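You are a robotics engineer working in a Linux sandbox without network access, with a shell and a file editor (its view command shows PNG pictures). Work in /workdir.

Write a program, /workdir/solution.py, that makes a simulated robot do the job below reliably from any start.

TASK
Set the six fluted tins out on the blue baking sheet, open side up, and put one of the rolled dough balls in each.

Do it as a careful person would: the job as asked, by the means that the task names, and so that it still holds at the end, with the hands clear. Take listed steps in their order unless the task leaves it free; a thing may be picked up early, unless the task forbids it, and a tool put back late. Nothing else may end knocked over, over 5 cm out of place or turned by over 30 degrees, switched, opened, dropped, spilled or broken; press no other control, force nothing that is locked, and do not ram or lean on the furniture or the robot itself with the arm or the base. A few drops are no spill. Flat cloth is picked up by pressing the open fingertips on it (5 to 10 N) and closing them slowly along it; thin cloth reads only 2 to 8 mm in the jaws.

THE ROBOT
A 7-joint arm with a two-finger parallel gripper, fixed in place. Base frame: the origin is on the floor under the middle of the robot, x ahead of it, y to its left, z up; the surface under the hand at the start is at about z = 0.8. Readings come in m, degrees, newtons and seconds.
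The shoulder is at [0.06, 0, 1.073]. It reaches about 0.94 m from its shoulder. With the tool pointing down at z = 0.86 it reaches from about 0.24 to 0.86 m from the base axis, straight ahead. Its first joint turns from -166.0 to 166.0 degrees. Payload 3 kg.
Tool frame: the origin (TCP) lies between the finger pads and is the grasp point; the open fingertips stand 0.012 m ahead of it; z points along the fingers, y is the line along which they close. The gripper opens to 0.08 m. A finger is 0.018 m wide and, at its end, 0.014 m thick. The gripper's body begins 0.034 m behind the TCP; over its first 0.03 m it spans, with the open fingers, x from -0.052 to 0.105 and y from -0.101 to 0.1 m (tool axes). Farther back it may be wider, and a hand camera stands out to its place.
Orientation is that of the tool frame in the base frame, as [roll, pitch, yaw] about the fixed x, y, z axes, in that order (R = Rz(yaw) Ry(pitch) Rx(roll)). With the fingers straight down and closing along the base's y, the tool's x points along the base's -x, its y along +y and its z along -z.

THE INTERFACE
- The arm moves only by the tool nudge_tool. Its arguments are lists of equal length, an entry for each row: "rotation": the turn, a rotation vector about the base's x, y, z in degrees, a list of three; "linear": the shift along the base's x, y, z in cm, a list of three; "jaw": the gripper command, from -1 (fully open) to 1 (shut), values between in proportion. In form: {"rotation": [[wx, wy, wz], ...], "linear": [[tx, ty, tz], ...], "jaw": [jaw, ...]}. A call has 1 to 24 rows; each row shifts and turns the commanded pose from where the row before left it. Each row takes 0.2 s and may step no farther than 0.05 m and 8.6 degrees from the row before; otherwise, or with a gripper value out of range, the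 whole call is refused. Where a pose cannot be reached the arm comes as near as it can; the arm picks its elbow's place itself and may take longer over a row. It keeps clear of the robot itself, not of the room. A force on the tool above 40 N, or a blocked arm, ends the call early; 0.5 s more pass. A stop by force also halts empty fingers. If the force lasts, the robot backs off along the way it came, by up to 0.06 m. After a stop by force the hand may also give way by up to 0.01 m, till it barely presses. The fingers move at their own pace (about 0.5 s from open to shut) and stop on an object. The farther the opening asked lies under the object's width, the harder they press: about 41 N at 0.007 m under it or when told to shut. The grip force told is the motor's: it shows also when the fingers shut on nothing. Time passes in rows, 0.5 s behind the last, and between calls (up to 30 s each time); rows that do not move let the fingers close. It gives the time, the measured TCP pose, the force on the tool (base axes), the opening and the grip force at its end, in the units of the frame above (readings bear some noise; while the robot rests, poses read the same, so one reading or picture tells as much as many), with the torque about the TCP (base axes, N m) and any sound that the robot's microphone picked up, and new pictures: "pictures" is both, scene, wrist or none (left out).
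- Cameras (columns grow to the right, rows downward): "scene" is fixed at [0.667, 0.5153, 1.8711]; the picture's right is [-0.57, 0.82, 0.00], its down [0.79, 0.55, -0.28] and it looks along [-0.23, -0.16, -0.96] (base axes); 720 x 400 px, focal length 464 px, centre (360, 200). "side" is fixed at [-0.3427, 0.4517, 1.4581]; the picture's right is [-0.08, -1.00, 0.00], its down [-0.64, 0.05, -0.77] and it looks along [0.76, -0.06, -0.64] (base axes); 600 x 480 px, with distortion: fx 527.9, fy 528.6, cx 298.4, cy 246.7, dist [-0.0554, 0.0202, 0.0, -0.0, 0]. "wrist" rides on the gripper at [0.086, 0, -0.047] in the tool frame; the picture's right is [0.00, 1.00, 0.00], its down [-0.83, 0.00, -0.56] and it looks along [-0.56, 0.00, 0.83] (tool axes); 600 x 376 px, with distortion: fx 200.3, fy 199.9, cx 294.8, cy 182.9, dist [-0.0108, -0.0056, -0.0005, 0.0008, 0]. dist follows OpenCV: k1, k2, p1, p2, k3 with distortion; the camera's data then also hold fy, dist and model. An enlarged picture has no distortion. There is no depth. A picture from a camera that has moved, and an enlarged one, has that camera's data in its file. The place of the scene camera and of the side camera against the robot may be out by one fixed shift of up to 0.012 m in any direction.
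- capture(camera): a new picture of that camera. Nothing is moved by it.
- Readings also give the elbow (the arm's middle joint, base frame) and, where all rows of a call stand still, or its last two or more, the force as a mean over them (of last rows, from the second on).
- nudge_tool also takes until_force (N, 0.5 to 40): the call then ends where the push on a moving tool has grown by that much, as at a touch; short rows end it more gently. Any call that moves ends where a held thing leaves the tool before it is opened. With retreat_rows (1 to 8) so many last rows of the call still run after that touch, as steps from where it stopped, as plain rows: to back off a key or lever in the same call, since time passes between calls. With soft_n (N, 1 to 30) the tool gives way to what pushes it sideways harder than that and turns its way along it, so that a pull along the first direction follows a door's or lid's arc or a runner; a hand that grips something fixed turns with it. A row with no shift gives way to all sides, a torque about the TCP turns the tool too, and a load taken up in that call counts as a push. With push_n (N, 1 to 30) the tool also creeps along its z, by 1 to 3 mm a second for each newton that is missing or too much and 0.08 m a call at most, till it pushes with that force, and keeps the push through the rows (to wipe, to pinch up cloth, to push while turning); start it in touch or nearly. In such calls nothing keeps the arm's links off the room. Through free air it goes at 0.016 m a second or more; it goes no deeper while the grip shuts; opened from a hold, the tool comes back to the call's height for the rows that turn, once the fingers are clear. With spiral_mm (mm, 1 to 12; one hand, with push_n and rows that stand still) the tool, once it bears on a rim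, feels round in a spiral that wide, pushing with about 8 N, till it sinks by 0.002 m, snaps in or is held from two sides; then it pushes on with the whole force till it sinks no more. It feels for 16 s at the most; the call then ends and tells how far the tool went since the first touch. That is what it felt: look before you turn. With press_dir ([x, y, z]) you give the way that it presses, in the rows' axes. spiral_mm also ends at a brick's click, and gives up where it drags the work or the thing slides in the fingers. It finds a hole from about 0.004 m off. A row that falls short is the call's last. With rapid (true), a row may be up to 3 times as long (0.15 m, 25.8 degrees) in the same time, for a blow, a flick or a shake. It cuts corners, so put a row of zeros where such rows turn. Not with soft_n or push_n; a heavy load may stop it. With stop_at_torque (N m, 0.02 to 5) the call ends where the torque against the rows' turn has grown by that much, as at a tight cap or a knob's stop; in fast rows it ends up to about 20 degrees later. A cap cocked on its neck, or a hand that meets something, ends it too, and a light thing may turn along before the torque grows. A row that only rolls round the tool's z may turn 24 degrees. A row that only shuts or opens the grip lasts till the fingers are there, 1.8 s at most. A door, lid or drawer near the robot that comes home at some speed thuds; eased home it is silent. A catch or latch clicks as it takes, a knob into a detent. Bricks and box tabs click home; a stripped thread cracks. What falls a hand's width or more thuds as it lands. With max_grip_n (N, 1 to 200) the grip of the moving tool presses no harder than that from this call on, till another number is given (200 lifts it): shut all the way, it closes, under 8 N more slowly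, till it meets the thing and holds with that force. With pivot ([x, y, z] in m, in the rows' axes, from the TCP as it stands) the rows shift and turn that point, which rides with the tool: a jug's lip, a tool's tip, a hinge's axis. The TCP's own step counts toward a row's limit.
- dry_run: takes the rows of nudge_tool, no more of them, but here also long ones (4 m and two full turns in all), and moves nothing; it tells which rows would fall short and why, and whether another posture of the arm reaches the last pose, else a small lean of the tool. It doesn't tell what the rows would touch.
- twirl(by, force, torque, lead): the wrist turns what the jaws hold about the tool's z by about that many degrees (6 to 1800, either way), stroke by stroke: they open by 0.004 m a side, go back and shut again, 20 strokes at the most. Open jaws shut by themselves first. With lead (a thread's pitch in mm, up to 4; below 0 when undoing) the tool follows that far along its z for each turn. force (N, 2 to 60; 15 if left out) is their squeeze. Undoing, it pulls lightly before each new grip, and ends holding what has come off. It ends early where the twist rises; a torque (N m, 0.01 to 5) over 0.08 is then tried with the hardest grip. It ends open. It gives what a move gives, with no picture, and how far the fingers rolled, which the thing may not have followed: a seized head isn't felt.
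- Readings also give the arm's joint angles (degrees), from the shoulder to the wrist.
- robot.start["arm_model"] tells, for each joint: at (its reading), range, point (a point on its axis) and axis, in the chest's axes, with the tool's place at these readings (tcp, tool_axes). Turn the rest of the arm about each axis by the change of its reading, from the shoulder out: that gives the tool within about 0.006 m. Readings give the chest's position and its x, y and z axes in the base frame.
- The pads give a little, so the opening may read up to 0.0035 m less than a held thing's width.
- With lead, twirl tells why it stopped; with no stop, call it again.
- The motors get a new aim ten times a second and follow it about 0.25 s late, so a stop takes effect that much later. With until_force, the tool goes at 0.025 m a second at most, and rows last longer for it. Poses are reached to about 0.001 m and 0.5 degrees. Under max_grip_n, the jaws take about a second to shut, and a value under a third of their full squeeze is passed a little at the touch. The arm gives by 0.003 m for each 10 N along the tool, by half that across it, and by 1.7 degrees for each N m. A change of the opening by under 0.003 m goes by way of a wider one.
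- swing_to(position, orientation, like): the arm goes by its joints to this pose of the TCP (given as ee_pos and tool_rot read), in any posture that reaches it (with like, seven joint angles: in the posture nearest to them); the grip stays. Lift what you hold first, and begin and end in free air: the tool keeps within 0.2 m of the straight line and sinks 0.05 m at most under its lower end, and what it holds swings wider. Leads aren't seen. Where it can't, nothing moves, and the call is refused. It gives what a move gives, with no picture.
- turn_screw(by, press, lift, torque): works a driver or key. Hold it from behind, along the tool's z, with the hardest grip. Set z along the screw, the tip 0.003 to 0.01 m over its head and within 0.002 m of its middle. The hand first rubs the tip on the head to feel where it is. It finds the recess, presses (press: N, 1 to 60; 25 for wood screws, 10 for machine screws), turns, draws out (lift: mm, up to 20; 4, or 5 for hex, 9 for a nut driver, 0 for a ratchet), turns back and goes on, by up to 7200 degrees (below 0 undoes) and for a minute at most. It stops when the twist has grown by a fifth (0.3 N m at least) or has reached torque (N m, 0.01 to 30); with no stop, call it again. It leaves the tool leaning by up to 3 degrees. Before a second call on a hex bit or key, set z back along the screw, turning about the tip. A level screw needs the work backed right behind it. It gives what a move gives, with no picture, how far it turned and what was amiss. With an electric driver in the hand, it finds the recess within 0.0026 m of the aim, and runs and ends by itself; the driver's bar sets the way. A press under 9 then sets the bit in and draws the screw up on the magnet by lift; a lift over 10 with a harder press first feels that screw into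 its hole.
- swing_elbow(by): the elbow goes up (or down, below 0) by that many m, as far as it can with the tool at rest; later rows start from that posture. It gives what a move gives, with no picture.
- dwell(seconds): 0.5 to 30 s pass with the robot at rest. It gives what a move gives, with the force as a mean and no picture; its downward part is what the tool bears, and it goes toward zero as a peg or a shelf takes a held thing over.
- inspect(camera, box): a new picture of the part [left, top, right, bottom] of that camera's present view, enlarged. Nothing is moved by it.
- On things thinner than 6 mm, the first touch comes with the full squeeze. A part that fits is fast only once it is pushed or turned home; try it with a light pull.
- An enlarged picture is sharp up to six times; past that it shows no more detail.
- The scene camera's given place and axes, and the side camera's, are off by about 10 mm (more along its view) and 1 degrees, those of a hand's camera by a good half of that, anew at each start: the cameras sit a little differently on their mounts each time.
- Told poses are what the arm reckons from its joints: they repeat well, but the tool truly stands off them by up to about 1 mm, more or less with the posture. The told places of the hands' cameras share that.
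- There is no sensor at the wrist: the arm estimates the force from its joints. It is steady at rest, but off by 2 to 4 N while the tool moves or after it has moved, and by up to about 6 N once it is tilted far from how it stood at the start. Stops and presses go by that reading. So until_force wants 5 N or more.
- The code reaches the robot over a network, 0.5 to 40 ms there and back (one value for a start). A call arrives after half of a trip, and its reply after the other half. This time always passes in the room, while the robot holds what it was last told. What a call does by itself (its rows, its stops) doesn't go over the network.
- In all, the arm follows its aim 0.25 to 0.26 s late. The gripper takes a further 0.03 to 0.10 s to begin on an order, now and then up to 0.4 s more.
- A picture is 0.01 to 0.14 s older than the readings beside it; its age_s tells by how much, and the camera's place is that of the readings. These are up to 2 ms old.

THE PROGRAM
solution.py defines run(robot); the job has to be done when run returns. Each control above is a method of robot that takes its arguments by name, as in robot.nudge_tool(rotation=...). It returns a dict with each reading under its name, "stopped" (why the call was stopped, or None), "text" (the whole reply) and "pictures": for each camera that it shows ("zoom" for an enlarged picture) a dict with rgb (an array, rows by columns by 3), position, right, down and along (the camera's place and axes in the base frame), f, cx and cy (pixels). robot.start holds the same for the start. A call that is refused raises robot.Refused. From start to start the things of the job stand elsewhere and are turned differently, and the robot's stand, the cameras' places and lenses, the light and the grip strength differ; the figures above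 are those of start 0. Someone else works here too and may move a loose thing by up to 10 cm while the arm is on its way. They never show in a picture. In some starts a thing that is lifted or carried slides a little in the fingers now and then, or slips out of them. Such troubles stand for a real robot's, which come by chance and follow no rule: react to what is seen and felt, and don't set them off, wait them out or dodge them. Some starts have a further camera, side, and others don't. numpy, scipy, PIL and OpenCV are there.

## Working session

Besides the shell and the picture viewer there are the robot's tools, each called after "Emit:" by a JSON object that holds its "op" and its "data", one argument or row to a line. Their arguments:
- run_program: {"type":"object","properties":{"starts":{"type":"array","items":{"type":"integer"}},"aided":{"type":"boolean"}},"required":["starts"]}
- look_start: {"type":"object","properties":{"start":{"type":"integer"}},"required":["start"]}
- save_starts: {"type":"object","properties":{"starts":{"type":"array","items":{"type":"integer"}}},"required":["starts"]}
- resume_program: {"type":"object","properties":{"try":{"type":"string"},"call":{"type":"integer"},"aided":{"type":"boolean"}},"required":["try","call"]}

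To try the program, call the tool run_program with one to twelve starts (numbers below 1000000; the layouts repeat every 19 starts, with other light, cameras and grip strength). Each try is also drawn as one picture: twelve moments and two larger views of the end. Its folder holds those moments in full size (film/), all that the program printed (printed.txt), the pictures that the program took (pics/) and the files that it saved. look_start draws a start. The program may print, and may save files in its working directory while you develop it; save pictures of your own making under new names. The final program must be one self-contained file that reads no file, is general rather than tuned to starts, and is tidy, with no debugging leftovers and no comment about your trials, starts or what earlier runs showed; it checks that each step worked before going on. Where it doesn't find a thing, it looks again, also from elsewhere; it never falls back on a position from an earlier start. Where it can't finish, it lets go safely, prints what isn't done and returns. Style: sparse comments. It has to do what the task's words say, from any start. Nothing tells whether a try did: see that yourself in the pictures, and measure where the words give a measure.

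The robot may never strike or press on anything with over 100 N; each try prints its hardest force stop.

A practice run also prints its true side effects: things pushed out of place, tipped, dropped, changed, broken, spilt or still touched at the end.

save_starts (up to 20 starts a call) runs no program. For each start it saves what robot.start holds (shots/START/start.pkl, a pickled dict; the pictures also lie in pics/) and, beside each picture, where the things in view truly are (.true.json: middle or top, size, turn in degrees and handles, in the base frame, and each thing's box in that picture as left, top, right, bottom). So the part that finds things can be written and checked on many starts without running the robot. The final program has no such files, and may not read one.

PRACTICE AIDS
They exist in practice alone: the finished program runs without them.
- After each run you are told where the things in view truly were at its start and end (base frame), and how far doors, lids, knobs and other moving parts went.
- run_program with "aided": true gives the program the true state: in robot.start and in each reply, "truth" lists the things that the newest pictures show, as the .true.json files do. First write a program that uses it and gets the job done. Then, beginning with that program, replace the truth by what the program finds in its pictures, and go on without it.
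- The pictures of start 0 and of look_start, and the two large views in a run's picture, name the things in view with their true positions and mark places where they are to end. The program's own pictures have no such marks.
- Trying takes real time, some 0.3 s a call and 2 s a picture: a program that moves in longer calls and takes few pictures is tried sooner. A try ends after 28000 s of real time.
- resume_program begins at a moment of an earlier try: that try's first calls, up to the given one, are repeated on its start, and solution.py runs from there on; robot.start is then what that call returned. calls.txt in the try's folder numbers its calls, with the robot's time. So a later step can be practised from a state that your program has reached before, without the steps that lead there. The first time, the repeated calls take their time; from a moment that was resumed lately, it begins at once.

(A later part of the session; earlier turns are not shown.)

```bash
cd /workdir && cat src/p3_job.py
```

```text
# ---------------------------------------------------------------- the job

TIN_OPENING, TIN_GRIP_N = 0.077, 15
BALL_PLAY, BALL_SQUEEZE = 0.008, 0.014
MAX_STRETCH = 0.712


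def shortfall(value, wanted):
    return np.maximum(wanted - value, 0)


def viewpoint(target, turn, tilt, height):
    """A reachable pose that has the target in the middle of the picture's free part."""
    yaw = azimuth(target) + turn
    camera = at_height(target, TABLE + height) - heading(yaw) * height * np.tan(np.radians(tilt + 17))
    pose = Pose(camera, yaw, tilt)
    pose = replace(pose, position=camera - pose.axes @ CAMERA_ON_TOOL)
    outward = heading(azimuth(pose.position))
    while pose.stretch > 0.68 and apart(pose.position, SHOULDER) > 0.4:
        pose = replace(pose, position=pose.position - 0.01 * outward)
    while apart(pose.position, SHOULDER) < 0.36:
        pose = replace(pose, position=pose.position + 0.01 * outward)
    return pose


def hover(pose):
    """The pose above from which the hand camera has a good view of the grasp point."""
    camera = pose.axes @ CAMERA_ON_TOOL
    return pose.at(pose.position[2] + max(0.068, np.hypot(*camera[:2]) / np.tan(np.radians(38)) - camera[2]))


def batch(things, kind):
    """The largest group of a kind that lies together; a lump of dough on its own is not in it."""
    things = [t for t in things if t.kind == kind]
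    if len(things) < 2:
        return things
    groups = fclusterdata([t.centre[:2] for t in things], 0.125 if kind == "ball" else 0.3, "distance")
    return [t for t, group in zip(things, groups) if group == np.bincount(groups).argmax()]


def shows_dough(view, thing):
    return view.share("ball", rings(thing.centre + 0.006 * UP, [0.005, 0.012])) > 0.7


def middle(things):
    return np.mean([t.centre for t in things], 0)


class Job:
    def __init__(self, robot):
        self.arm = Arm(robot)
        self.things = []
        self.sheet = self.relief = None
        self.grey, self.mount = None, np.zeros(6)
        self.supply = []
        self.lost = 0
        self.failures = []
        self.held = None

    def of_kind(self, kind):
        return [t for t in self.things if t.kind == kind]

    # ---- finding things

    def overview(self):
        """Rough places from the fixed camera, with the arm moved aside where it hides them."""
        start = self.arm.pose
        pictures = [self.arm.picture("scene")]
        for swing in (35, -35, 70, -70, None):
            views = [View(p, grey_point(pictures), False) for p in pictures]
            sheet = Sheet.find(views)
            things = merge([t for view in views for t in sightings(view)])
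            tins = batch([t for t in things if sheet and apart(t.centre, sheet.centre) < 0.6], "tin")
            balls = batch(things, "ball")
            if len(tins) >= (5 if len(pictures) == 1 else 3) and len(balls) >= TINS:
                break
            if swing is None:
                if not (tins and balls):
                    raise Stuck("the sheet, the tins and the dough balls were not all found")
                break
            way = np.clip(azimuth(start.position) + swing, -80, 80)
            self.arm.move(Pose(at_height(SHOULDER + 0.42 * heading(way), TABLE + 0.32), way), pictures="scene")
            pictures.append(self.arm.picture("scene"))
        return pictures, sheet, tins, balls

    def survey(self):
        scene_pictures, sheet, tins, balls = self.overview()
        tins_at = middle(tins)
        balls_at = middle(sorted(balls, key=lambda b: apart(b.centre, tins_at))[:10])
        stops = [(sheet.centre, 0, -15, 0.34), (sheet.centre, -90, -5, 0.30), (tins_at, -90, -15, 0.30),
                 ((tins_at + balls_at) / 2, 0, 0, 0.28), (balls_at, 90, -15, 0.30),
                 ((2 * tins_at + balls_at) / 3, 180, -20, 0.28), ((2 * tins_at + sheet.centre) / 3, 90, -10, 0.27)]
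        pictures = []
        for number, stop in enumerate(stops):
            self.arm.move(viewpoint(*stop), pictures="both" if number == 4 else "wrist")
            pictures.append(self.arm.picture("wrist"))
            if number == 4:
                scene_pictures.append(self.arm.picture("scene"))
        self.grey = grey_point(pictures)
        views = [View(p, self.grey, True) for p in pictures]
        seen = [sightings(view) for view in views]
        repeated = [t for t in merge(sum(seen, [])) if len(t.outlines) > 1]
        self.mount = calibrate(views, batch(repeated, "tin") + batch(repeated, "ball"), 0.004, 0.007, refit=True)
        for view, found in zip(views, seen):
            for thing in found:
                thing.fit()
            self.take_in(view, found)
        self.sheet = Sheet.find(views)
        if self.sheet is None:
            raise Stuck("the hand camera does not show the baking sheet")
        shift = self.sheet.centre - sheet.centre
        for tin in tins:
            if len(batch(self.things, "tin")) < TINS and not self.nearest("tin", tin.centre + shift, 0.04):
                views.append(self.look_at(tin.centre + shift))
        self.supply = batch(self.things, "ball")
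        self.things = batch(self.things, "tin") + self.supply
        self.relief = Relief(views + self.aligned(scene_pictures, shift), self.things)
        self.things = [t for t in self.things if self.relief.inset_at(t.centre) > 0.01]

    def aligned(self, pictures, shift):
        """The fixed camera's views, brought into line with what the hand camera has found."""
        grey = grey_point(pictures)
        views = [View(p, grey, False) for p in pictures]
        pairs = [(self.nearest(t.kind, t.centre + shift, 0.03), t) for view in views for t in sightings(view)]
        things = [replace(known, outlines=t.outlines) for known, t in pairs if known]
        calibrate(views, things, 0.015, 0.025, refit=False)
        return views if len(things) >= 8 else []

    def nearest(self, kind, point, within):
        near = [t for t in self.of_kind(kind) if apart(t.centre, point) < within]
        return min(near, key=lambda t: apart(t.centre, point), default=None)

    def take_in(self, view, found):
        """Brings the known things up to date with a view and with what was found in it."""
        for thing in list(self.things):
            if view.slant(thing.centre) > 55:
                continue
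            if view.share("ground", rings(thing.centre, [0.005, 0.012])) > 0.7:
                self.things.remove(thing)
            elif thing.kind == "tin" and self.relief and view.slant(thing.centre) < 42 and shows_dough(view, thing):
                thing.filled = True
        for new in found:
            tin = self.nearest("tin", new.centre, 0.03)
            if new.kind == "ball" and tin and tin.filled:
                continue
            known = self.nearest(new.kind, new.centre, 0.035)
            if known is None:
                if self.relief is None or self.relief.is_free(new.centre):
                    self.things.append(new)
                continue
            agrees = np.median(np.abs(known.misfit(*new.outlines[0]))) < 1.3 * view.scatter(known.centre)
            if not agrees:
                known.outlines = []
                known.unpack(new.pack())
            known.outlines = known.outlines[-5:] + new.outlines
            known.filled = new.filled
            known.fit()

    def wrist_view(self):
        return View(self.arm.picture("wrist"), self.grey, True, self.mount)

    def observe(self):
        view = self.wrist_view()
        self.take_in(view, sightings(view))
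        return view

    def look_at(self, point, height=0.25, turn=None):
        if turn is None:
            turn = np.clip(self.arm.pose.yaw - azimuth(point), -90, 180) if apart(point, SHOULDER) < 0.72 else 150
        self.travel(viewpoint(point, turn, -12, height))
        return self.observe()

    def measure_sheet(self):
        """Looks down on the whole sheet and finds anew where it lies and what is on it."""
        for turn in (-70, 70, 0):
            view = self.look_at(self.sheet.centre, 0.36, turn)
            sheet = Sheet.find([view])
            if sheet and np.abs(sheet.half - self.sheet.half).max() < 0.012:
                self.sheet = sheet
                break
            if sheet:
                self.sheet = replace(self.sheet, centre=sheet.centre)
        self.things = [t for t in self.things if not t.filled or shows_dough(view, t)]
        for tin in find_round(view, "tin", -view.score["sheet"], 35):
            if shows_dough(view, tin) and abs(tin.centre[2] - NOMINAL_Z["tin"]) < 0.012:
                self.things = [t for t in self.things if apart(t.centre, tin.centre) > 0.03]
                self.things.append(replace(tin, filled=True, normal=UP))

    def search(self, places, done):
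        for place in places:
            if done():
                break
            self.look_at(place)

    # ---- planning

    def clearance(self, points, skip=None):
        room = self.relief.read(self.relief.field, points)
        low, high = points.reshape(-1, 3).min(0) - 0.06, points.reshape(-1, 3).max(0) + 0.06
        for thing in self.things:
            if thing is not skip and (thing.centre > low).all() and (thing.centre < high).all():
                room = np.minimum(room, thing.distance(points))
        return room.min(-1)

    def best_pose(self, point, tilts, opening, skip, cost):
        """The cheapest pose at the point that the arm reaches and that leaves room round the hand.

        The hand stays higher where a fingertip would meet the board or the sheet's rim. Gives (cost, pose).
        """
        poses = [Pose(point, yaw, tilt) for tilt in tilts for yaw in yaws_at(point)]
        poses = [p for p in poses if max(p.stretch, hover(p).stretch) < MAX_STRETCH]
        if not poses:
            return np.inf, None
        tips = np.array([p.place(fingers(opening)) for p in poses])
        body = np.array([p.place(BODY) for p in poses])
        rise = shortfall(tips[..., 2], self.relief.read(self.relief.floor, tips) + 0.002).max(1)
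        tip_room = self.clearance(tips + rise[:, None, None] * UP, skip)
        body_room = np.minimum(self.clearance(body + rise[:, None, None] * UP, skip),
                               body[..., 2].min(1) + rise - TABLE - 0.009)
        costs = (np.array([cost(p) + (shortfall(0.69, p.stretch) / 0.015) ** 2 for p in poses]) + (rise / 0.003) ** 2
                 + (shortfall(tip_room, 0.009) / 0.004) ** 2 + (shortfall(body_room, 0.02) / 0.008) ** 2)
        costs[(tip_room < -0.002) | (body_room < 0.002)] = np.inf
        best = costs.argmin()
        return (costs[best], poses[best].at(point[2] + rise[best])) if np.isfinite(costs[best]) else (np.inf, None)

    def tin_grasp(self, tin, yaw):
        def cost(pose):
            roll = np.degrees(np.arcsin(tin.normal @ heading(pose.yaw + 90)))
            return ((roll / 6) ** 2 + (pose.tilt / 25) ** 2 + (self.askew(tin, pose) / 20) ** 2
                    + abs(pose.yaw - yaw) / 120)
        return self.best_pose(tin.centre - 0.004 * UP, np.arange(-35, 26, 5.0), TIN_OPENING, tin, cost)

    @staticmethod
    def askew(tin, pose):
        """The tool's tilt at which the tin, grasped in this pose, would be level."""
        return pose.tilt + np.degrees(np.arctan2(tin.normal @ heading(pose.yaw), tin.normal[2]))

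    def tin_drop(self, slot, level_tilt, yaw):
        tilts = np.unique(np.clip(level_tilt + np.array([0, -8, 8, -16, 16]), -30, 20))
        return self.best_pose(slot, tilts, TIN_OPENING, None,
                              lambda p: ((p.tilt - level_tilt) / 6) ** 2 + abs(p.yaw - yaw) / 400)

    def ball_grasp(self, ball, yaw, weight=1 / 120):
        return self.best_pose(at_height(ball.centre, TABLE + 0.016), (0, -10, -20), 2 * ball.radius + BALL_PLAY, ball,
                              lambda p: (p.tilt / 6) ** 2 + abs(p.yaw - yaw) * weight)

    def ball_drop(self, tin, tilt, yaw):
        return self.best_pose(at_height(tin.centre, NOMINAL_Z["tin"] + FINGERTIP + 0.003), (0, -10, -20), 0.07, tin,
                              lambda p: ((p.tilt - tilt / 2) / 10) ** 2 + abs(p.yaw - yaw) / 400)

    def travel(self, goal, lowest=None):
        """Goes to the pose by the lowest way that is clear, and takes a picture there."""
        here = self.arm.pose
        points = np.vstack([BODY, fingers(0.08)])
        if self.held:
            points = np.vstack([points, rings(0.024 * UP, [0, 0.015, 0.03])[::4].reshape(-1, 3)])
        lowest = min(here.position[2], goal.position[2]) if lowest is None else lowest
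        for z in np.arange(lowest, max(lowest, TABLE + 0.2) + 0.011, 0.01):
            start, end = here.at(max(z, here.position[2])), goal.at(max(z, goal.position[2]))
            way = np.array([p.place(points) for p in [start] + start.towards(end, 0.015, 5)])
            if z > TABLE + 0.19 or self.relief and self.clearance(way).min() > 0.011:
                break
        goals = [start] * bool(start.position[2] > here.position[2] + 0.002) + [end]
        goals += [goal] * bool(end.position[2] > goal.position[2])
        return self.arm.move(*goals, pictures="wrist")

    def setbacks(self, thing):
        return sum(apart(place, thing.centre) < 0.03 for place in self.failures)

    # ---- tins

    def in_place(self, tin):
        near_slot = min(apart(tin.centre, slot) for slot in self.sheet.slots()) < 0.022
        return (tin.lean < 9 and self.sheet.margin(tin.centre) > TIN_RADIUS + 0.008
                and (near_slot or tin.filled or self.setbacks(tin) > 1))

    def free_slot(self, tin, source):
        """The free slot farthest from the source, so that nothing is carried over a placed tin."""
        def room(slot):
            return min([apart(slot, t.centre) - t.radius for t in self.things if t is not tin] + [0.045])
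        return max(self.sheet.slots(), key=lambda slot: 1000 * room(slot) + apart(slot, source))

    def holds_tin(self):
        return 0.04 < self.arm.reading["width"] < 0.068

    def sighted_well(self, tin, view):
        ways = np.array([unit(v.origin - tin.centre) for v, _ in tin.outlines])
        return tin.outlines[-1][0] is view and (ways @ ways.T).min() < np.cos(np.radians(15))

    def move_tin(self, tins):
        source = middle(tins)
        slot = self.free_slot(None, source)
        _, drop = self.tin_drop(slot, 0, self.arm.pose.yaw)
        yaw = drop.yaw if drop else self.arm.pose.yaw
        plans = [self.tin_grasp(tin, yaw) + (tin,) for tin in tins]
        _, grasp, tin = min(plans, key=lambda p: p[0] + 10 * self.setbacks(p[2]) + 3 * apart(p[2].centre, slot)
                            - 100 * (self.sheet.margin(p[2].centre) > 0))
        if grasp is None:
            self.failures.append(tin.centre)
            self.look_at(tin.centre, 0.2)
            return
        self.arm.aim_jaws(TIN_OPENING)
        self.travel(hover(grasp))
        view = self.observe()
        if tin not in self.things or not self.sighted_well(tin, view):
            self.look_at(tin.centre, 0.22)
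            return
        _, grasp = self.tin_grasp(tin, yaw)
        if grasp is None:
            return
        self.pick_and_place_tin(tin, grasp, source)

    def pick_and_place_tin(self, tin, grasp, source):
        arm = self.arm
        if abs(grasp.yaw - arm.pose.yaw) > 16 or apart(grasp.position, arm.pose.position) > 0.02:
            self.travel(hover(grasp))
        arm.move(grasp.at(grasp.position[2] + 0.035))
        if arm.lower(grasp, 7) > 0.005:
            self.failures.append(tin.centre)
            arm.move(hover(grasp), pictures="wrist")
            self.observe()
            return
        arm.set_jaws(0, TIN_GRIP_N)
        self.things.remove(tin)
        self.held = tin
        level_tilt, depth = self.askew(tin, grasp), tin.centre[2] - arm.pose.position[2]
        if self.holds_tin():
            arm.move(grasp.at(grasp.position[2] + 0.045), step=0.02)
        drop = None
        for _ in range(4):
            if not self.holds_tin():
                break
            slot = self.free_slot(None, source)
            _, drop = self.tin_drop(slot - depth * UP, level_tilt, arm.pose.yaw)
            if drop is None:
                raise Stuck("there is no room to set a tin on the sheet")
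            arrived = self.travel(drop.at(drop.position[2] + 0.055))
            view = self.wrist_view()
            if self.sheet.has_moved(view):
                self.measure_sheet()
            elif arrived:
                break
        if self.holds_tin():
            arm.move(drop.at(drop.position[2] + 0.018))
        if self.holds_tin():
            arm.lower(drop.at(slot[2] - depth - 0.003), 5)
        here = arm.pose
        arm.set_jaws(TIN_OPENING)
        self.held = None
        arm.move(hover(here), pictures="wrist")
        self.observe()
        if not self.nearest("tin", here.position, 0.03):
            self.failures.append(tin.centre)
            self.search([here.position, (here.position + tin.centre) / 2, tin.centre],
                        lambda: len(self.of_kind("tin")) >= TINS)

    # ---- dough

    def holds_ball(self, view):
        pose = self.arm.pose
        towards = unit(pose.position - view.origin)
        across = pose.axes[:, 1]
        disc = pose.position + rings(np.zeros(3), [0.004, 0.008, 0.012])[..., :2] @ [across, np.cross(towards, across)]
        return (view.sample(view.score["ball"], disc)[0] > 0).mean() > 0.7

    def strays(self):
        """Where balls that left the fingers have come to lie; they are used first."""
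        return [b for b in self.of_kind("ball") if self.lost and b not in self.supply]

    def ball_cost(self, ball):
        """Near, small balls well inside the table's edge come first."""
        return (12 * apart(ball.centre, self.sheet.centre) - 25 * self.relief.inset_at(ball.centre)
                + 100 * ball.radius + 8 * self.setbacks(ball))

    def span(self, ball, view, yaw):
        """The ball's width along the line on which the fingers close, and the middle of that line."""
        rays, side = ball.outlines[-1][1] @ view.axes, heading(yaw + 90)
        across = (rays * (rays @ (ball.centre - view.origin))[:, None] + view.origin - ball.centre) @ side
        low, high = np.sort(across)[[1, -2]]
        if high - low < 1.6 * ball.radius:
            return 2 * ball.radius, ball.centre
        return high - low - 0.5 * view.pixel_size(ball.centre), ball.centre + side * (high + low) / 2

    def squeeze(self, opening):
        """Dough yields to any steady force, so the jaws go to a set opening, and on if they sit loose there."""
        for _ in range(4):
            self.arm.set_jaws(opening)
            reached, force = self.arm.reading["width"], self.arm.reading["finger_force"]
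            if reached > opening + 0.001:
                continue
            if reached > opening - 0.001 and force > 0.6 or reached < 0.026:
                break
            opening = min(reached - 0.001, opening - 0.0032)

    def move_ball(self, tins):
        arm = self.arm
        source = middle(self.supply)
        tin = max(tins, key=lambda t: apart(t.centre, source))
        _, drop = self.ball_drop(tin, 0, arm.pose.yaw)
        if drop is None:
            raise Stuck("there is no room for the hand over a tin")
        strays = [b for b in self.strays() if self.setbacks(b) < 4]
        balls = strays + sorted([b for b in self.supply if b in self.things], key=self.ball_cost)[:7]
        plans = [self.ball_grasp(ball, drop.yaw) + (ball,) for ball in balls]
        plans = [p for p in plans if p[1]]
        if not plans:
            raise Stuck("no dough ball can be grasped")
        _, grasp, ball = min(plans, key=lambda p: p[0] + self.ball_cost(p[2]) - 100 * (p[2] in strays))
        arm.aim_jaws(2 * ball.radius + BALL_PLAY)
        self.travel(hover(grasp))
        view = self.observe()
        if ball not in self.things or ball.outlines[-1][0] is not view:
            self.failures.append(ball.centre)
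            self.look_at(ball.centre, 0.22)
            return
        _, checked = self.ball_grasp(ball, grasp.yaw, 1 / 5)
        if checked is None or abs(checked.yaw - grasp.yaw) > 12:
            return
        width, centre = self.span(ball, view, checked.yaw)
        self.pick_and_place_ball(ball, replace(checked, position=at_height(centre, checked.position[2])), width, tin)

    def pick_and_place_ball(self, ball, grasp, width, tin):
        arm = self.arm
        if width + BALL_PLAY > arm.reading["width"] + 0.003:
            arm.aim_jaws(width + BALL_PLAY)
        arm.move(grasp.at(grasp.position[2] + 0.042))
        if arm.lower(grasp, 7) > 0.005:
            self.failures.append(ball.centre)
            arm.move(hover(grasp), pictures="wrist")
            self.observe()
            return
        self.squeeze(width - BALL_SQUEEZE)
        self.things.remove(ball)
        self.held = ball
        self.lost += ball in self.supply
        arm.move(hover(grasp), step=0.02, pictures="wrist")
        view = self.wrist_view()
        holding = self.holds_ball(view) and not shows_dough(view, ball)
        drop = None
        for _ in range(4):
            if not holding:
                break
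            _, drop = self.ball_drop(tin, grasp.tilt, arm.pose.yaw)
            if drop is None:
                raise Stuck("there is no room for the hand over a tin")
            self.travel(drop.at(drop.position[2] + 0.05))
            view = self.observe()
            holding = self.holds_ball(view)
            if tin in self.things and not tin.filled and apart(tin.centre, arm.pose.position) < 0.015:
                break
            drop = None
            if holding and (tin not in self.things or tin.filled):
                self.measure_sheet()
                tin = min(self.empty_tins(), key=lambda t: apart(t.centre, arm.pose.position), default=None)
                if tin is None:
                    raise Stuck("no empty tin was found for the ball in the hand")
        if holding and drop is None:
            raise Stuck("the hand did not come over an empty tin")
        if holding:
            drop = replace(drop, position=at_height(tin.centre, drop.position[2]))
            arm.move(drop.at(drop.position[2] + 0.025))
            arm.lower(drop, 5)
        here = arm.pose
        arm.set_jaws(width + BALL_PLAY + 0.004)
        self.held = None
        arm.move(here.at(max(here.position[2], TABLE + 0.11)), step=0.025, pictures="wrist")
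        self.observe()
        if tin.filled:
            self.lost = max(self.lost - 1, 0)
        else:
            self.failures.append(ball.centre)
            self.search([here.position, (here.position + ball.centre) / 2, ball.centre], self.strays)

    # ---- the whole

    def empty_tins(self):
        return [t for t in self.of_kind("tin") if self.in_place(t) and not t.filled]

    def finished(self):
        return sum(t.filled and self.in_place(t) for t in self.of_kind("tin")) >= TINS

    def work(self):
        self.survey()
        home = middle(self.of_kind("tin"))
        searches = 0
        for _ in range(45):
            tins = self.of_kind("tin")
            loose = [t for t in tins if not self.in_place(t) and self.setbacks(t) < 5]
            if loose and len(tins) - len(loose) < TINS:
                self.move_tin(loose)
            elif len(tins) < TINS and searches < 2:
                searches += 1
                self.measure_sheet()
                self.search([home, middle(self.supply)] + list(rings(home, [0.2])[::8, 0]),
                            lambda: len(self.of_kind("tin")) >= TINS)
            elif self.empty_tins():
                self.move_ball(self.empty_tins())
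            else:
                self.measure_sheet()
                if self.finished() or searches >= 2 and not self.empty_tins():
                    return

    def withdraw(self):
        """Sets down what is still in the hand and lifts the open hand clear."""
        arm = self.arm
        if self.held:
            back = Pose(at_height(self.held.centre, self.held.centre[2] - 0.002), arm.pose.yaw, arm.pose.tilt)
            self.travel(hover(back))
            arm.lower(back, 5)
        arm.set_jaws(0.08)
        here = arm.pose
        arm.move(here.at(max(here.position[2], TABLE + 0.2)))

    def report(self):
        tins = [t for t in self.of_kind("tin") if self.sheet and self.in_place(t)]
        print(f"Not finished: {len(tins)} of {TINS} tins are on the sheet, {sum(t.filled for t in tins)} with a ball.")


def run(robot):
    job = Job(robot)
    try:
        job.work()
    except (Stuck, robot.Refused) as reason:
        print(f"Stopped: {reason}")
    job.withdraw()
    if not (job.sheet and job.finished()):
        job.report()
```

```bash
cd /workdir && cat sq.py; ls runs; python3 sq.py runs/009* runs/010* 2>&1 | head -120
```

```text
import pickle,sys,numpy as np
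for run in sys.argv[1:]:
    rec=pickle.load(open(f'runs/{run}/rec.pkl','rb')); print(run)
    for k in range(1,len(rec)-1):
        n,a,r=rec[k]
        if n=='nudge_tool' and a.get('max_grip_n')==200 and r['ee_pos'][2]<0.821 and a['jaw'][0]>-0.3:
            tg=(1-a['jaw'][0])*40; p=rec[k-1][2]; nx=rec[k+1]
            lift=len(nx[1]['jaw'])>1
            print(f"  #{k} dur {r['t']-p['t']:.1f} from {p['width']*1000:.1f} target {tg:.1f} w-t {r['width']*1000-tg:+.1f} ff {r['finger_force']:.1f}"+(f" | lift dur {nx[2]['t']-r['t']:.1f} w-t {nx[2]['width']*1000-tg:+.1f} ff {nx[2]['finger_force']:.1f}" if lift else ''), 'STOP' if r['stopped'] else '')
002_start0
003_start0
005_start0
006_start0
006_start19
006_start8
007_start10
007_start27
007_start8
007_start9
008_start1006
008_start11
008_start16
008_start17
008_start2
008_start23
009_start0
010_start12
010_start13
010_start4
010_start9
Traceback (most recent call last):
  File "/workdir/sq.py", line 3, in <module>
    rec=pickle.load(open(f'runs/{run}/rec.pkl','rb')); print(run)
                    ~~~~^^^^^^^^^^^^^^^^^^^^^^^^^^^^
FileNotFoundError: [Errno 2] No such file or directory: 'runs/runs/009_start0/rec.pkl'
```

```bash
cd /workdir && ls runs/009_start0 runs/010_start12 | head -40; cat runs/009_start0/calls.txt | head -100
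```

```text
runs/009_start0:
calls.txt
film
film.png
log.txt
pics
printed.txt
rec.pkl
solution.py

runs/010_start12:
calls.txt
film
film.png
log.txt
pics
printed.txt
rec.pkl
solution.py
1 3.5 s nudge_tool
2 7.2 s nudge_tool
3 9.2 s nudge_tool
4 12.4 s nudge_tool
5 15.7 s nudge_tool
6 18.1 s nudge_tool
7 21.4 s nudge_tool
8 35.4 s nudge_tool
9 36.5 s nudge_tool
10 38.7 s nudge_tool
11 40.6 s nudge_tool
12 41.7 s nudge_tool
13 45.3 s nudge_tool
14 46.0 s nudge_tool
15 47.8 s nudge_tool
16 49.4 s nudge_tool
17 50.5 s nudge_tool
18 54.7 s nudge_tool
19 56.6 s nudge_tool
20 58.7 s nudge_tool
21 60.6 s nudge_tool
22 62.3 s nudge_tool
23 64.3 s nudge_tool
24 65.2 s nudge_tool
25 67.0 s nudge_tool
26 67.9 s nudge_tool
27 68.8 s nudge_tool
28 71.9 s nudge_tool
29 73.2 s nudge_tool
30 75.1 s nudge_tool
31 77.0 s nudge_tool
32 78.1 s nudge_tool
33 79.9 s nudge_tool
34 80.7 s nudge_tool
35 82.4 s nudge_tool
36 83.3 s nudge_tool
37 84.3 s nudge_tool
38 85.2 s nudge_tool
39 89.8 s nudge_tool
40 92.0 s nudge_tool
41 92.9 s nudge_tool
42 94.8 s nudge_tool
43 96.7 s nudge_tool
44 98.0 s nudge_tool
45 101.6 s nudge_tool
46 103.1 s nudge_tool
47 105.0 s nudge_tool
48 105.9 s nudge_tool
49 106.8 s nudge_tool
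50 110.2 s nudge_tool
51 111.3 s nudge_tool
52 113.5 s nudge_tool
53 115.4 s nudge_tool
54 117.0 s nudge_tool
55 119.3 s nudge_tool
56 120.0 s nudge_tool
57 121.8 s nudge_tool
58 122.7 s nudge_tool
59 123.6 s nudge_tool
60 126.1 s nudge_tool
61 127.3 s nudge_tool
62 129.4 s nudge_tool
63 131.4 s nudge_tool
64 132.5 s nudge_tool
65 134.1 s nudge_tool
66 135.0 s nudge_tool
67 136.8 s nudge_tool
68 137.7 s nudge_tool
69 138.8 s nudge_tool
70 141.9 s nudge_tool
71 142.8 s nudge_tool
72 145.1 s nudge_tool
73 146.7 s nudge_tool
74 148.1 s nudge_tool
75 151.1 s nudge_tool
76 151.9 s nudge_tool
77 153.7 s nudge_tool
78 154.6 s nudge_tool
79 155.7 s nudge_tool
80 159.3 s nudge_tool
81 160.2 s nudge_tool
82 162.5 s nudge_tool
83 163.5 s nudge_tool
84 164.8 s nudge_tool
85 168.5 s nudge_tool
86 169.3 s nudge_tool
87 171.0 s nudge_tool
88 171.9 s nudge_tool
89 173.1 s nudge_tool
90 177.8 s nudge_tool
91 178.8 s nudge_tool
92 181.1 s nudge_tool
93 182.0 s nudge_tool
94 183.3 s nudge_tool
95 186.9 s nudge_tool
96 187.8 s nudge_tool
97 189.5 s nudge_tool
98 190.8 s nudge_tool
99 191.9 s nudge_tool
100 197.9 s nudge_tool
```

```bash
cd /workdir && python3 sq.py 009_start0 010_start12 010_start9 010_start13 2>&1 | head -150
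```

```text
009_start0
  #73 dur 1.6 from 64.0 target 39.7 w-t -0.1 ff 1.1 | lift dur 1.4 w-t -0.3 ff 0.8 
  #83 dur 1.0 from 65.5 target 40.7 w-t +0.2 ff 1.9 | lift dur 1.3 w-t -0.1 ff 1.5 
  #93 dur 0.9 from 57.6 target 32.9 w-t +0.1 ff 1.8 | lift dur 1.3 w-t -0.0 ff 0.7 
  #103 dur 1.7 from 62.8 target 39.7 w-t +0.2 ff 0.4 | lift dur 2.1 w-t +0.1 ff 0.1 
  #113 dur 1.7 from 62.8 target 39.4 w-t -2.0 ff 2.0 | lift dur 1.8 w-t -0.1 ff 0.2 
  #120 dur 1.4 from 61.3 target 30.7 w-t +0.0 ff 1.9 | lift dur 1.3 w-t -0.1 ff 1.5 STOP
  #130 dur 0.9 from 60.4 target 37.5 w-t +0.4 ff 1.6 | lift dur 1.3 w-t +0.1 ff 0.9 
010_start12
  #71 dur 0.9 from 64.2 target 38.9 w-t -0.9 ff 2.2 | lift dur 1.3 w-t +0.1 ff 0.2 
  #78 dur 0.9 from 59.0 target 29.5 w-t +0.5 ff 3.3 | lift dur 1.3 w-t +0.1 ff 1.2 
  #89 dur 0.9 from 64.4 target 39.4 w-t +0.8 ff 2.2 | lift dur 1.3 w-t +0.4 ff 0.8 
  #99 dur 0.9 from 57.8 target 32.0 w-t +0.4 ff 1.6 | lift dur 1.3 w-t -0.0 ff 0.1 
  #109 dur 0.9 from 62.0 target 39.7 w-t -1.1 ff 1.6 
  #110 dur 0.9 from 38.6 target 36.5 w-t -0.3 ff 1.6 | lift dur 1.4 w-t -0.5 ff 0.9 
  #120 dur 1.0 from 62.0 target 40.1 w-t +0.3 ff 0.9 | lift dur 1.3 w-t +0.1 ff 0.9 
  #130 dur 0.9 from 60.2 target 36.8 w-t -1.2 ff 2.0 
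  #131 dur 0.7 from 35.6 target 33.6 w-t -0.2 ff 1.5 | lift dur 1.3 w-t +0.2 ff 0.7 
010_start9
  #74 dur 1.0 from 64.0 target 39.8 w-t +0.8 ff 1.6 | lift dur 1.8 w-t +0.4 ff 0.0 
  #82 dur 1.0 from 63.2 target 31.1 w-t +0.1 ff 2.8 | lift dur 0.7 w-t +0.9 ff 1.6 
  #94 dur 1.4 from 66.2 target 40.6 w-t +0.6 ff 1.6 | lift dur 1.3 w-t +0.2 ff 1.0 
  #104 dur 0.9 from 57.6 target 32.0 w-t +0.4 ff 1.3 | lift dur 1.3 w-t +0.0 ff 0.8 
  #114 dur 0.9 from 63.0 target 40.0 w-t +0.6 ff 1.4 | lift dur 1.3 w-t +0.4 ff 0.8 
  #124 dur 1.7 from 63.2 target 37.9 w-t -0.7 ff 1.8 | lift dur 1.3 w-t +0.3 ff 0.1 
  #131 dur 1.3 from 56.2 target 27.7 w-t +0.7 ff 2.3 | lift dur 1.3 w-t +0.3 ff 1.1 
  #142 dur 1.6 from 60.8 target 36.7 w-t -1.1 ff 1.5 
  #143 dur 0.8 from 35.6 target 33.5 w-t +0.1 ff 1.5 | lift dur 1.3 w-t -0.3 ff 0.4 
  #153 dur 0.9 from 60.0 target 37.2 w-t +0.6 ff 1.9 | lift dur 1.3 w-t +0.4 ff 0.9 
010_start13
  #83 dur 0.9 from 66.3 target 39.6 w-t +0.3 ff 1.9 | lift dur 1.4 w-t +0.1 ff 1.2 
  #94 dur 1.0 from 66.5 target 41.8 w-t +0.4 ff 1.9 | lift dur 1.3 w-t +0.1 ff 0.8 
  #105 dur 0.9 from 58.8 target 32.2 w-t +0.2 ff 1.6 | lift dur 1.3 w-t +0.0 ff 0.5 
  #115 dur 1.6 from 64.1 target 40.0 w-t -0.8 ff 1.1 | lift dur 1.3 w-t +0.1 ff 0.1 
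  #122 dur 1.0 from 61.2 target 32.7 w-t +0.3 ff 1.9 | lift dur 1.0 w-t +0.0 ff 0.8 
  #132 dur 0.9 from 63.6 target 39.8 w-t +0.3 ff 1.4 | lift dur 1.4 w-t +0.1 ff 0.7 
  #142 dur 1.4 from 61.8 target 37.2 w-t -1.9 ff 1.4 
  #143 dur 1.5 from 35.3 target 34.0 w-t -0.7 ff 1.5 | lift dur 1.8 w-t -0.2 ff 0.1 
  #153 dur 1.7 from 60.6 target 37.6 w-t -1.6 ff 2.2 
  #154 dur 0.7 from 36.0 target 34.4 w-t -0.9 ff 1.5 | lift dur 1.9 w-t -0.3 ff 0.1 
  #164 dur 0.9 from 67.1 target 41.2 w-t -1.2 ff 2.4 
  #165 dur 1.4 from 40.0 target 38.0 w-t -1.3 ff 2.4 
  #166 dur 0.8 from 36.7 target 34.8 w-t -0.1 ff 2.4 | lift dur 1.8 w-t -0.3 ff 0.1 
  #175 dur 1.1 from 51.3 target 26.4 w-t +0.1 ff 3.0 | lift dur 1.1 w-t +3.1 ff 0.2 
  #195 dur 1.3 from 56.1 target 25.6 w-t +3.4 ff 0.0 STOP
  #196 dur 0.7 from 29.0 target 25.6 w-t -1.6 ff 2.4 | lift dur 1.8 w-t +0.3 ff 0.1 
  #203 dur 1.2 from 51.9 target 24.6 w-t +2.5 ff 0.1 STOP
  #204 dur 1.3 from 27.1 target 24.6 w-t +2.5 ff 0.0 
  #205 dur 1.4 from 27.1 target 24.6 w-t +0.2 ff 1.3 | lift dur 1.5 w-t +0.0 ff 0.6 
  #212 dur 1.0 from 60.6 target 37.1 w-t +0.0 ff 1.3 | lift dur 1.3 w-t -0.2 ff 1.2 
```

```bash
cd /workdir && sed -n '/move_ball/,$p' runs/009_start0/log.txt | head -70; python3 - <<'E'
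import pickle
rec=pickle.load(open('runs/009_start0/rec.pkl','rb'))
for k in (64,65,66,67,68): print(k, rec[k][1], '\n', rec[k][2]['text'])
E
```

```text
move_ball [6]
  #70 t=141.9 rows=8 [0.4593, 0.5342, 0.8862] w=0.0640 ff=0.1 F [-1.4, -0.7, -0.6] j7=49 {'pictures': 'wrist'}  
observe
pick_and_place_ball ball[0.4593, 0.534, 0.8186] r=0.0283 lean=0 n=5 pose[0.4592, 0.535, 0.8177] yaw=3 rel=-50 tilt=0 L=0.581 0.0537 tin[0.7791, 0.2295, 0.8257] r=0.0317 lean=3 n=1
  #71 t=142.8 rows=1 [0.4602, 0.5344, 0.8594] w=0.0640 ff=0.0 F [-0.6, -1.2, 1.0] j7=49 {}  
  #72 t=145.1 rows=9 [0.4594, 0.5356, 0.8183] w=0.0640 ff=0.1 F [-1.9, -0.7, -0.3] j7=50 {'until_force': 7}  
  #73 t=146.7 rows=1 [0.4593, 0.5356, 0.8186] w=0.0396 ff=1.1 F [-1.7, -0.7, -0.5] j7=50 {'max_grip_n': 200}  
  #74 t=148.1 rows=4 [0.4588, 0.5349, 0.8844] w=0.0394 ff=0.8 F [-1.6, 0.8, -1.4] j7=50 {'pictures': 'wrist'}  
  #75 t=151.1 rows=12 [0.7788, 0.2302, 0.8925] w=0.0394 ff=0.7 F [-1.5, 1.8, 0.1] j7=96 {'pictures': 'wrist'}  
observe
  #76 t=151.9 rows=1 [0.78, 0.2298, 0.8678] w=0.0394 ff=0.4 F [-0.9, -0.9, -0.7] j7=96 {}  
  #77 t=153.7 rows=6 [0.778, 0.2304, 0.8408] w=0.0394 ff=1.1 F [-0.6, -0.1, 0.3] j7=96 {'until_force': 5}  
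  #78 t=154.6 rows=1 [0.7781, 0.2304, 0.8409] w=0.0655 ff=0.0 F [-0.9, -0.5, 0.8] j7=96 {'max_grip_n': 200}  
  #79 t=155.7 rows=3 [0.778, 0.2304, 0.9095] w=0.0655 ff=0.0 F [0.4, 1.0, -0.7] j7=96 {'pictures': 'wrist'}  
observe
move_ball [5]
  #80 t=159.3 rows=12 [0.4005, 0.5845, 0.8851] w=0.0655 ff=0.1 F [-0.6, -0.6, -1.2] j7=55 {'pictures': 'wrist'}  
observe
pick_and_place_ball ball[0.4, 0.5853, 0.8182] r=0.0290 lean=0 n=6 pose[0.3999, 0.5858, 0.816] yaw=5 rel=-55 tilt=0 L=0.591 0.0547 tin[0.6329, 0.0859, 0.8281] r=0.0314 lean=2 n=2
  #81 t=160.2 rows=1 [0.3995, 0.5865, 0.8579] w=0.0655 ff=0.0 F [-1.8, -0.1, -0.4] j7=55 {}  
  #82 t=162.5 rows=9 [0.3994, 0.5852, 0.8163] w=0.0655 ff=0.1 F [-0.6, 0.6, 3.8] j7=55 {'until_force': 7}  
  #83 t=163.5 rows=1 [0.3994, 0.5853, 0.8163] w=0.0409 ff=1.9 F [-0.7, 0.8, 3.7] j7=55 {'max_grip_n': 200}  
  #84 t=164.8 rows=4 [0.3999, 0.5853, 0.8829] w=0.0406 ff=1.5 F [-0.2, -0.1, -2.0] j7=55 {'pictures': 'wrist'}  
  #85 t=168.5 rows=15 [0.6327, 0.0856, 0.8926] w=0.0406 ff=0.9 F [-0.4, 0.2, 0.3] j7=42 {'pictures': 'wrist'}  
observe
  #86 t=169.3 rows=1 [0.6332, 0.0861, 0.8672] w=0.0406 ff=1.2 F [1.2, 0.3, 2.0] j7=41 {}  
  #87 t=171.0 rows=6 [0.6325, 0.0863, 0.8409] w=0.0406 ff=0.8 F [-1.6, 0.9, 0.7] j7=40 {'until_force': 5}  
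  #88 t=171.9 rows=1 [0.6326, 0.0868, 0.8414] w=0.0666 ff=0.1 F [-2.3, 2.5, 1.9] j7=40 {'max_grip_n': 200}  
  #89 t=173.1 rows=3 [0.6328, 0.0859, 0.9101] w=0.0666 ff=0.0 F [-0.3, 0.3, -2.1] j7=44 {'pictures': 'wrist'}  
observe
move_ball [4]
  #90 t=177.8 rows=17 [0.3443, 0.5448, 0.8842] w=0.0576 ff=0.0 F [-2.9, 0.0, -0.3] j7=104 {'pictures': 'wrist'}  
observe
pick_and_place_ball ball[0.3437, 0.5444, 0.815] r=0.0248 lean=0 n=5 pose[0.3436, 0.5443, 0.816] yaw=-43 rel=-105 tilt=0 L=0.528 0.0469 tin[0.7061, 0.1571, 0.8282] r=0.0315 lean=1 n=4
  #91 t=178.8 rows=1 [0.3438, 0.544, 0.8583] w=0.0576 ff=0.1 F [-2.3, 1.0, -0.2] j7=104 {}  
  #92 t=181.1 rows=9 [0.3435, 0.5442, 0.8159] w=0.0576 ff=0.0 F [-1.5, -0.9, -0.5] j7=104 {'until_force': 7}  
  #93 t=182.0 rows=1 [0.3435, 0.5442, 0.816] w=0.0330 ff=1.8 F [-1.4, -0.8, -0.3] j7=104 {'max_grip_n': 200}  
  #94 t=183.3 rows=4 [0.3435, 0.5436, 0.8836] w=0.0329 ff=0.7 F [-2.5, 0.6, -2.6] j7=104 {'pictures': 'wrist'}  
  #95 t=186.9 rows=14 [0.7061, 0.1578, 0.8913] w=0.0329 ff=0.5 F [-0.3, -0.1, -0.5] j7=49 {'pictures': 'wrist'}  
observe
  #96 t=187.8 rows=1 [0.7063, 0.1572, 0.8674] w=0.0329 ff=0.8 F [-2.8, 0.2, -0.2] j7=48 {}  
  #97 t=189.5 rows=6 [0.7053, 0.1572, 0.8428] w=0.0329 ff=0.9 F [-1.6, 0.2, -0.1] j7=48 {'until_force': 5}  
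  #98 t=190.8 rows=1 [0.7053, 0.1573, 0.8428] w=0.0588 ff=0.1 F [-1.6, 0.5, 0.3] j7=48 {'max_grip_n': 200}  
  #99 t=191.9 rows=3 [0.7053, 0.1564, 0.9098] w=0.0588 ff=0.0 F [-3.4, -0.4, -1.9] j7=49 {'pictures': 'wrist'}  
observe
move_ball [3]
  #100 t=197.9 rows=19 [0.2575, 0.5855, 0.8849] w=0.0628 ff=0.0 F [-2.2, 0.8, 0.0] j7=-12 {'pictures': 'wrist'}  
observe
pick_and_place_ball ball[0.2569, 0.5858, 0.8171] r=0.0273 lean=0 n=4 pose[0.2566, 0.5858, 0.8166] yaw=91 rel=20 tilt=0 L=0.532 0.0537 tin[0.7113, 0.2964, 0.8275] r=0.0317 lean=1 n=5
  #101 t=199.0 rows=1 [0.2561, 0.5848, 0.8588] w=0.0628 ff=0.0 F [-2.6, -0.9, 0.4] j7=-11 {}  
  #102 t=201.3 rows=9 [0.2577, 0.5862, 0.8162] w=0.0628 ff=0.1 F [0.1, -0.3, 0.7] j7=-10 {'until_force': 7}  
  #103 t=203.0 rows=1 [0.2573, 0.5862, 0.8164] w=0.0399 ff=0.4 F [0.2, -0.8, 1.5] j7=-10 {'max_grip_n': 200}  
  #104 t=205.1 rows=4 [0.2553, 0.5859, 0.8844] w=0.0398 ff=0.1 F [-2.6, -0.3, -1.2] j7=-12 {'pictures': 'wrist'}  
  #105 t=208.9 rows=15 [0.7121, 0.2959, 0.892] w=0.0398 ff=0.7 F [-0.9, -2.2, 1.5] j7=-48 {'pictures': 'wrist'}  
observe
  #106 t=209.8 rows=1 [0.7111, 0.2972, 0.8682] w=0.0398 ff=0.6 F [-2.4, -1.0, -0.1] j7=-48 {}  
  #107 t=211.5 rows=6 [0.7114, 0.2959, 0.8414] w=0.0398 ff=0.1 F [-1.4, -0.8, 0.7] j7=-47 {'until_force': 5}  
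  #108 t=212.4 rows=1 [0.7114, 0.2959, 0.8415] w=0.0658 ff=0.0 F [-1.2, -0.7, 1.4] j7=-47 {'max_grip_n': 200}  
  #109 t=213.5 rows=3 [0.7112, 0.2964, 0.9092] w=0.0658 ff=0.1 F [-0.5, -0.5, -1.8] j7=-47 {'pictures': 'wrist'}  
observe
move_ball [2]
  #110 t=217.4 rows=12 [0.3234, 0.6272, 0.8843] w=0.0628 ff=0.0 F [-1.3, 0.4, -0.3] j7=-60 {'pictures': 'wrist'}  
observe
pick_and_place_ball ball[0.3236, 0.6275, 0.8172] r=0.0274 lean=0 n=6 pose[0.3236, 0.6274, 0.816] yaw=137 rel=70 tilt=0 L=0.594 0.0534 tin[0.5669, 0.1522, 0.8271] r=0.0317 lean=2 n=1
  #111 t=218.3 rows=1 [0.3232, 0.6279, 0.8588] w=0.0628 ff=0.0 F [-1.3, 2.7, 2.6] j7=-58 {}  
  #112 t=220.6 rows=9 [0.3237, 0.6269, 0.8149] w=0.0628 ff=0.0 F [-2.1, -1.0, 0.6] j7=-58 {'until_force': 7}  
  #113 t=222.3 rows=1 [0.3233, 0.627, 0.8151] w=0.0374 ff=2.0 F [-1.7, -1.1, 0.6] j7=-58 {'max_grip_n': 200}  
  #114 t=224.1 rows=4 [0.3239, 0.6272, 0.8835] w=0.0393 ff=0.2 F [-1.1, 0.6, -1.9] j7=-59 {'pictures': 'wrist'}  
  #115 t=225.0 rows=1 [0.324, 0.6272, 0.8835] w=0.0653 ff=0.1 F [-1.1, 0.6, -1.9] j7=-59 {'max_grip_n': 200}  
  #116 t=226.0 rows=2 [0.3241, 0.627, 0.9099] w=0.0653 ff=0.0 F [-1.5, 0.4, -1.3] j7=-59 {'pictures': 'wrist'}  
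64 {'rotation': [[-0.1996640837505356, -0.04440618714141495, -0.08347024290895828], [-0.007625998673760347, -0.06617310174231554, -0.08335778489203895], [-0.007722263695077217, -0.06616193689270114, -0.08335778489203792]], 'linear': [[0.026599429466511726, 0.002987276141019901, 1.5025544684096226], [0.026599429466511726, 0.002987276141008799, 1.5025544684096115], [0.026599429466511726, 0.002987276141019901, 1.5025544684096226]], 'jaw': [1.0, 1.0, 1.0], 'pictures': 'none'} 
 t: 132.5
ee_pos: [0.6987, 0.5044, 0.8719]
tool_rot: [-179.8, 15.2, 173.6]
contact_force: [-0.2, -0.4, -1.6]
torque: [-0.05, -0.13, -0.05]
width: 0.0601
finger_force: 12.9
joint angles: [46.6, 59.2, -10.9, 59.7, -2.6, 51.5, 49.6]
elbow: [0.286, 0.217, 1.1649]
joints allow a turn about the tool's z of: [80.0, -270.0]
chest position: [0.0001, 0.0001, 1.0729]
chest axes: [[1.0, 0.0, 0.0], [0.0, 1.0, 0.0], [0.0, 0.0, 1.0]]
65 {'rotation': [[0.1927521092905694, -0.01297432382494141, 0.18907701946150773], [0.0009169200405870501, 0.008483414465989358, 0.18909143131001457], [0.0008889175560899916, 0.008486394342776002, 0.18909143131001593], [0.0008609053897165911, 0.008489281787797927, 0.18909143131001435], [0.0008328838465686521, 0.008492076769596223, 0.18909143131001532]], 'linear': [[0.24349941642162198, -4.157499070308157, 0.1607157757648192], [0.24349941642161088, -4.157499070308152, 0.1607157757648192], [0.24349941642162198, -4.157499070308157, 0.16071577576483032], [0.24349941642161088, -4.157499070308152, 0.1607157757648192], [0.24349941642162198, -4.157499070308157, 0.1607157757648192]], 'jaw': [1.0, 1.0, 1.0, 1.0, 1.0], 'pictures': 'wrist'} 
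 t: 134.1
ee_pos: [0.7107, 0.2963, 0.8803]
tool_rot: [179.7, 15.1, 174.4]
contact_force: [-0.6, 0.9, -1.2]
torque: [-0.12, -0.16, 0.04]
width: 0.0601
finger_force: 11.8
joint angles: [36.7, 37.3, -12.6, 99.0, -0.5, 31.4, 33.4]
elbow: [0.2759, 0.138, 1.2751]
joints allow a turn about the tool's z of: [110.0, -270.0]
chest position: [-0.0, 0.0001, 1.0729]
chest axes: [[1.0, 0.0, 0.0001], [0.0, 1.0, 0.0], [-0.0001, 0.0, 1.0]]
66 {'rotation': [[-0.2938083877690688, -0.029210137319813156, 0.014722218901613394]], 'linear': [[0.017497082108086648, 0.022504648459220622, -3.7364211211758924]], 'jaw': [1.0], 'pictures': 'none'} 
 t: 135.0
ee_pos: [0.7111, 0.2965, 0.8433]
tool_rot: [179.9, 15.1, 174.3]
contact_force: [-2.4, -0.2, -0.4]
torque: [0.0, -0.3, 0.12]
width: 0.0601
finger_force: 12.5
joint angles: [36.3, 41.4, -12.2, 98.2, -0.3, 28.4, 33.9]
elbow: [0.2867, 0.1458, 1.2569]
joints allow a turn about the tool's z of: [110.0, -270.0]
chest position: [0.0001, 0.0001, 1.0729]
chest axes: [[1.0, 0.0, 0.0], [0.0, 1.0, 0.0], [0.0, 0.0, 1.0]]
67 {'rotation': [[-0.09721196449828857, -0.0019398221470989575, 0.03338402140679182], [-0.00112626494460459, -0.011437495030178685, 0.0333937296298313], [-0.0011195986323598247, -0.011438149509129112, 0.03339372962983151], [-0.0011129319397975436, -0.011438800102641068, 0.03339372962983025], [-0.001106264869181805, -0.011439446810489575, 0.03339372962983146]], 'linear': [[-0.004500583578381789, 0.0005009296918434547, -0.46753268104576806], [-0.004500583578381789, 0.0005009296918434547, -0.46753268104576806], [-0.004500583578381789, 0.0005009296918490058, -0.46753268104577916], [-0.004500583578381789, 0.0005009296918434547, -0.46753268104576806], [-0.004500583578381789, 0.0005009296918434547, -0.46753268104576806]], 'jaw': [1.0, 1.0, 1.0, 1.0,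 1.0], 'pictures': 'none', 'until_force': 5} 
 t: 136.8
ee_pos: [0.7118, 0.2971, 0.8241]
tool_rot: [-179.8, 15.4, 174.4]
contact_force: [-1.5, -0.4, -0.6]
torque: [-0.02, -0.25, 0.23]
width: 0.0601
finger_force: 12.2
joint angles: [36.5, 43.7, -12.4, 97.5, -0.5, 26.7, 34.5]
elbow: [0.2931, 0.1501, 1.246]
joints allow a turn about the tool's z of: [110.0, -280.0]
chest position: [0.0001, 0.0001, 1.0729]
chest axes: [[1.0, 0.0, 0.0], [0.0, 1.0, 0.0], [0.0, 0.0, 1.0]]
stopped in row 5: the force on the tool changed by as much as was asked; the commanded pose now lies on the row's line, as far along as the tool got
68 {'rotation': [[0, 0, 0]], 'linear': [[0, 0, 0]], 'jaw': [-0.925], 'max_grip_n': 200, 'pictures': 'none'} 
 t: 137.7
ee_pos: [0.711, 0.2967, 0.8239]
tool_rot: [-179.8, 15.4, 174.4]
contact_force: [-1.9, -0.4, -0.9]
mean force: [-1.65, -0.24, -0.76]
torque: [-0.05, -0.27, 0.17]
width: 0.0771
finger_force: 0.0
joint angles: [36.5, 43.6, -12.4, 97.8, -0.6, 26.6, 34.5]
elbow: [0.2922, 0.1502, 1.246]
joints allow a turn about the tool's z of: [110.0, -280.0]
chest position: [0.0001, 0.0001, 1.0729]
chest axes: [[1.0, 0.0, 0.0], [0.0, 1.0, 0.0], [0.0, 0.0, 1.0]]
```

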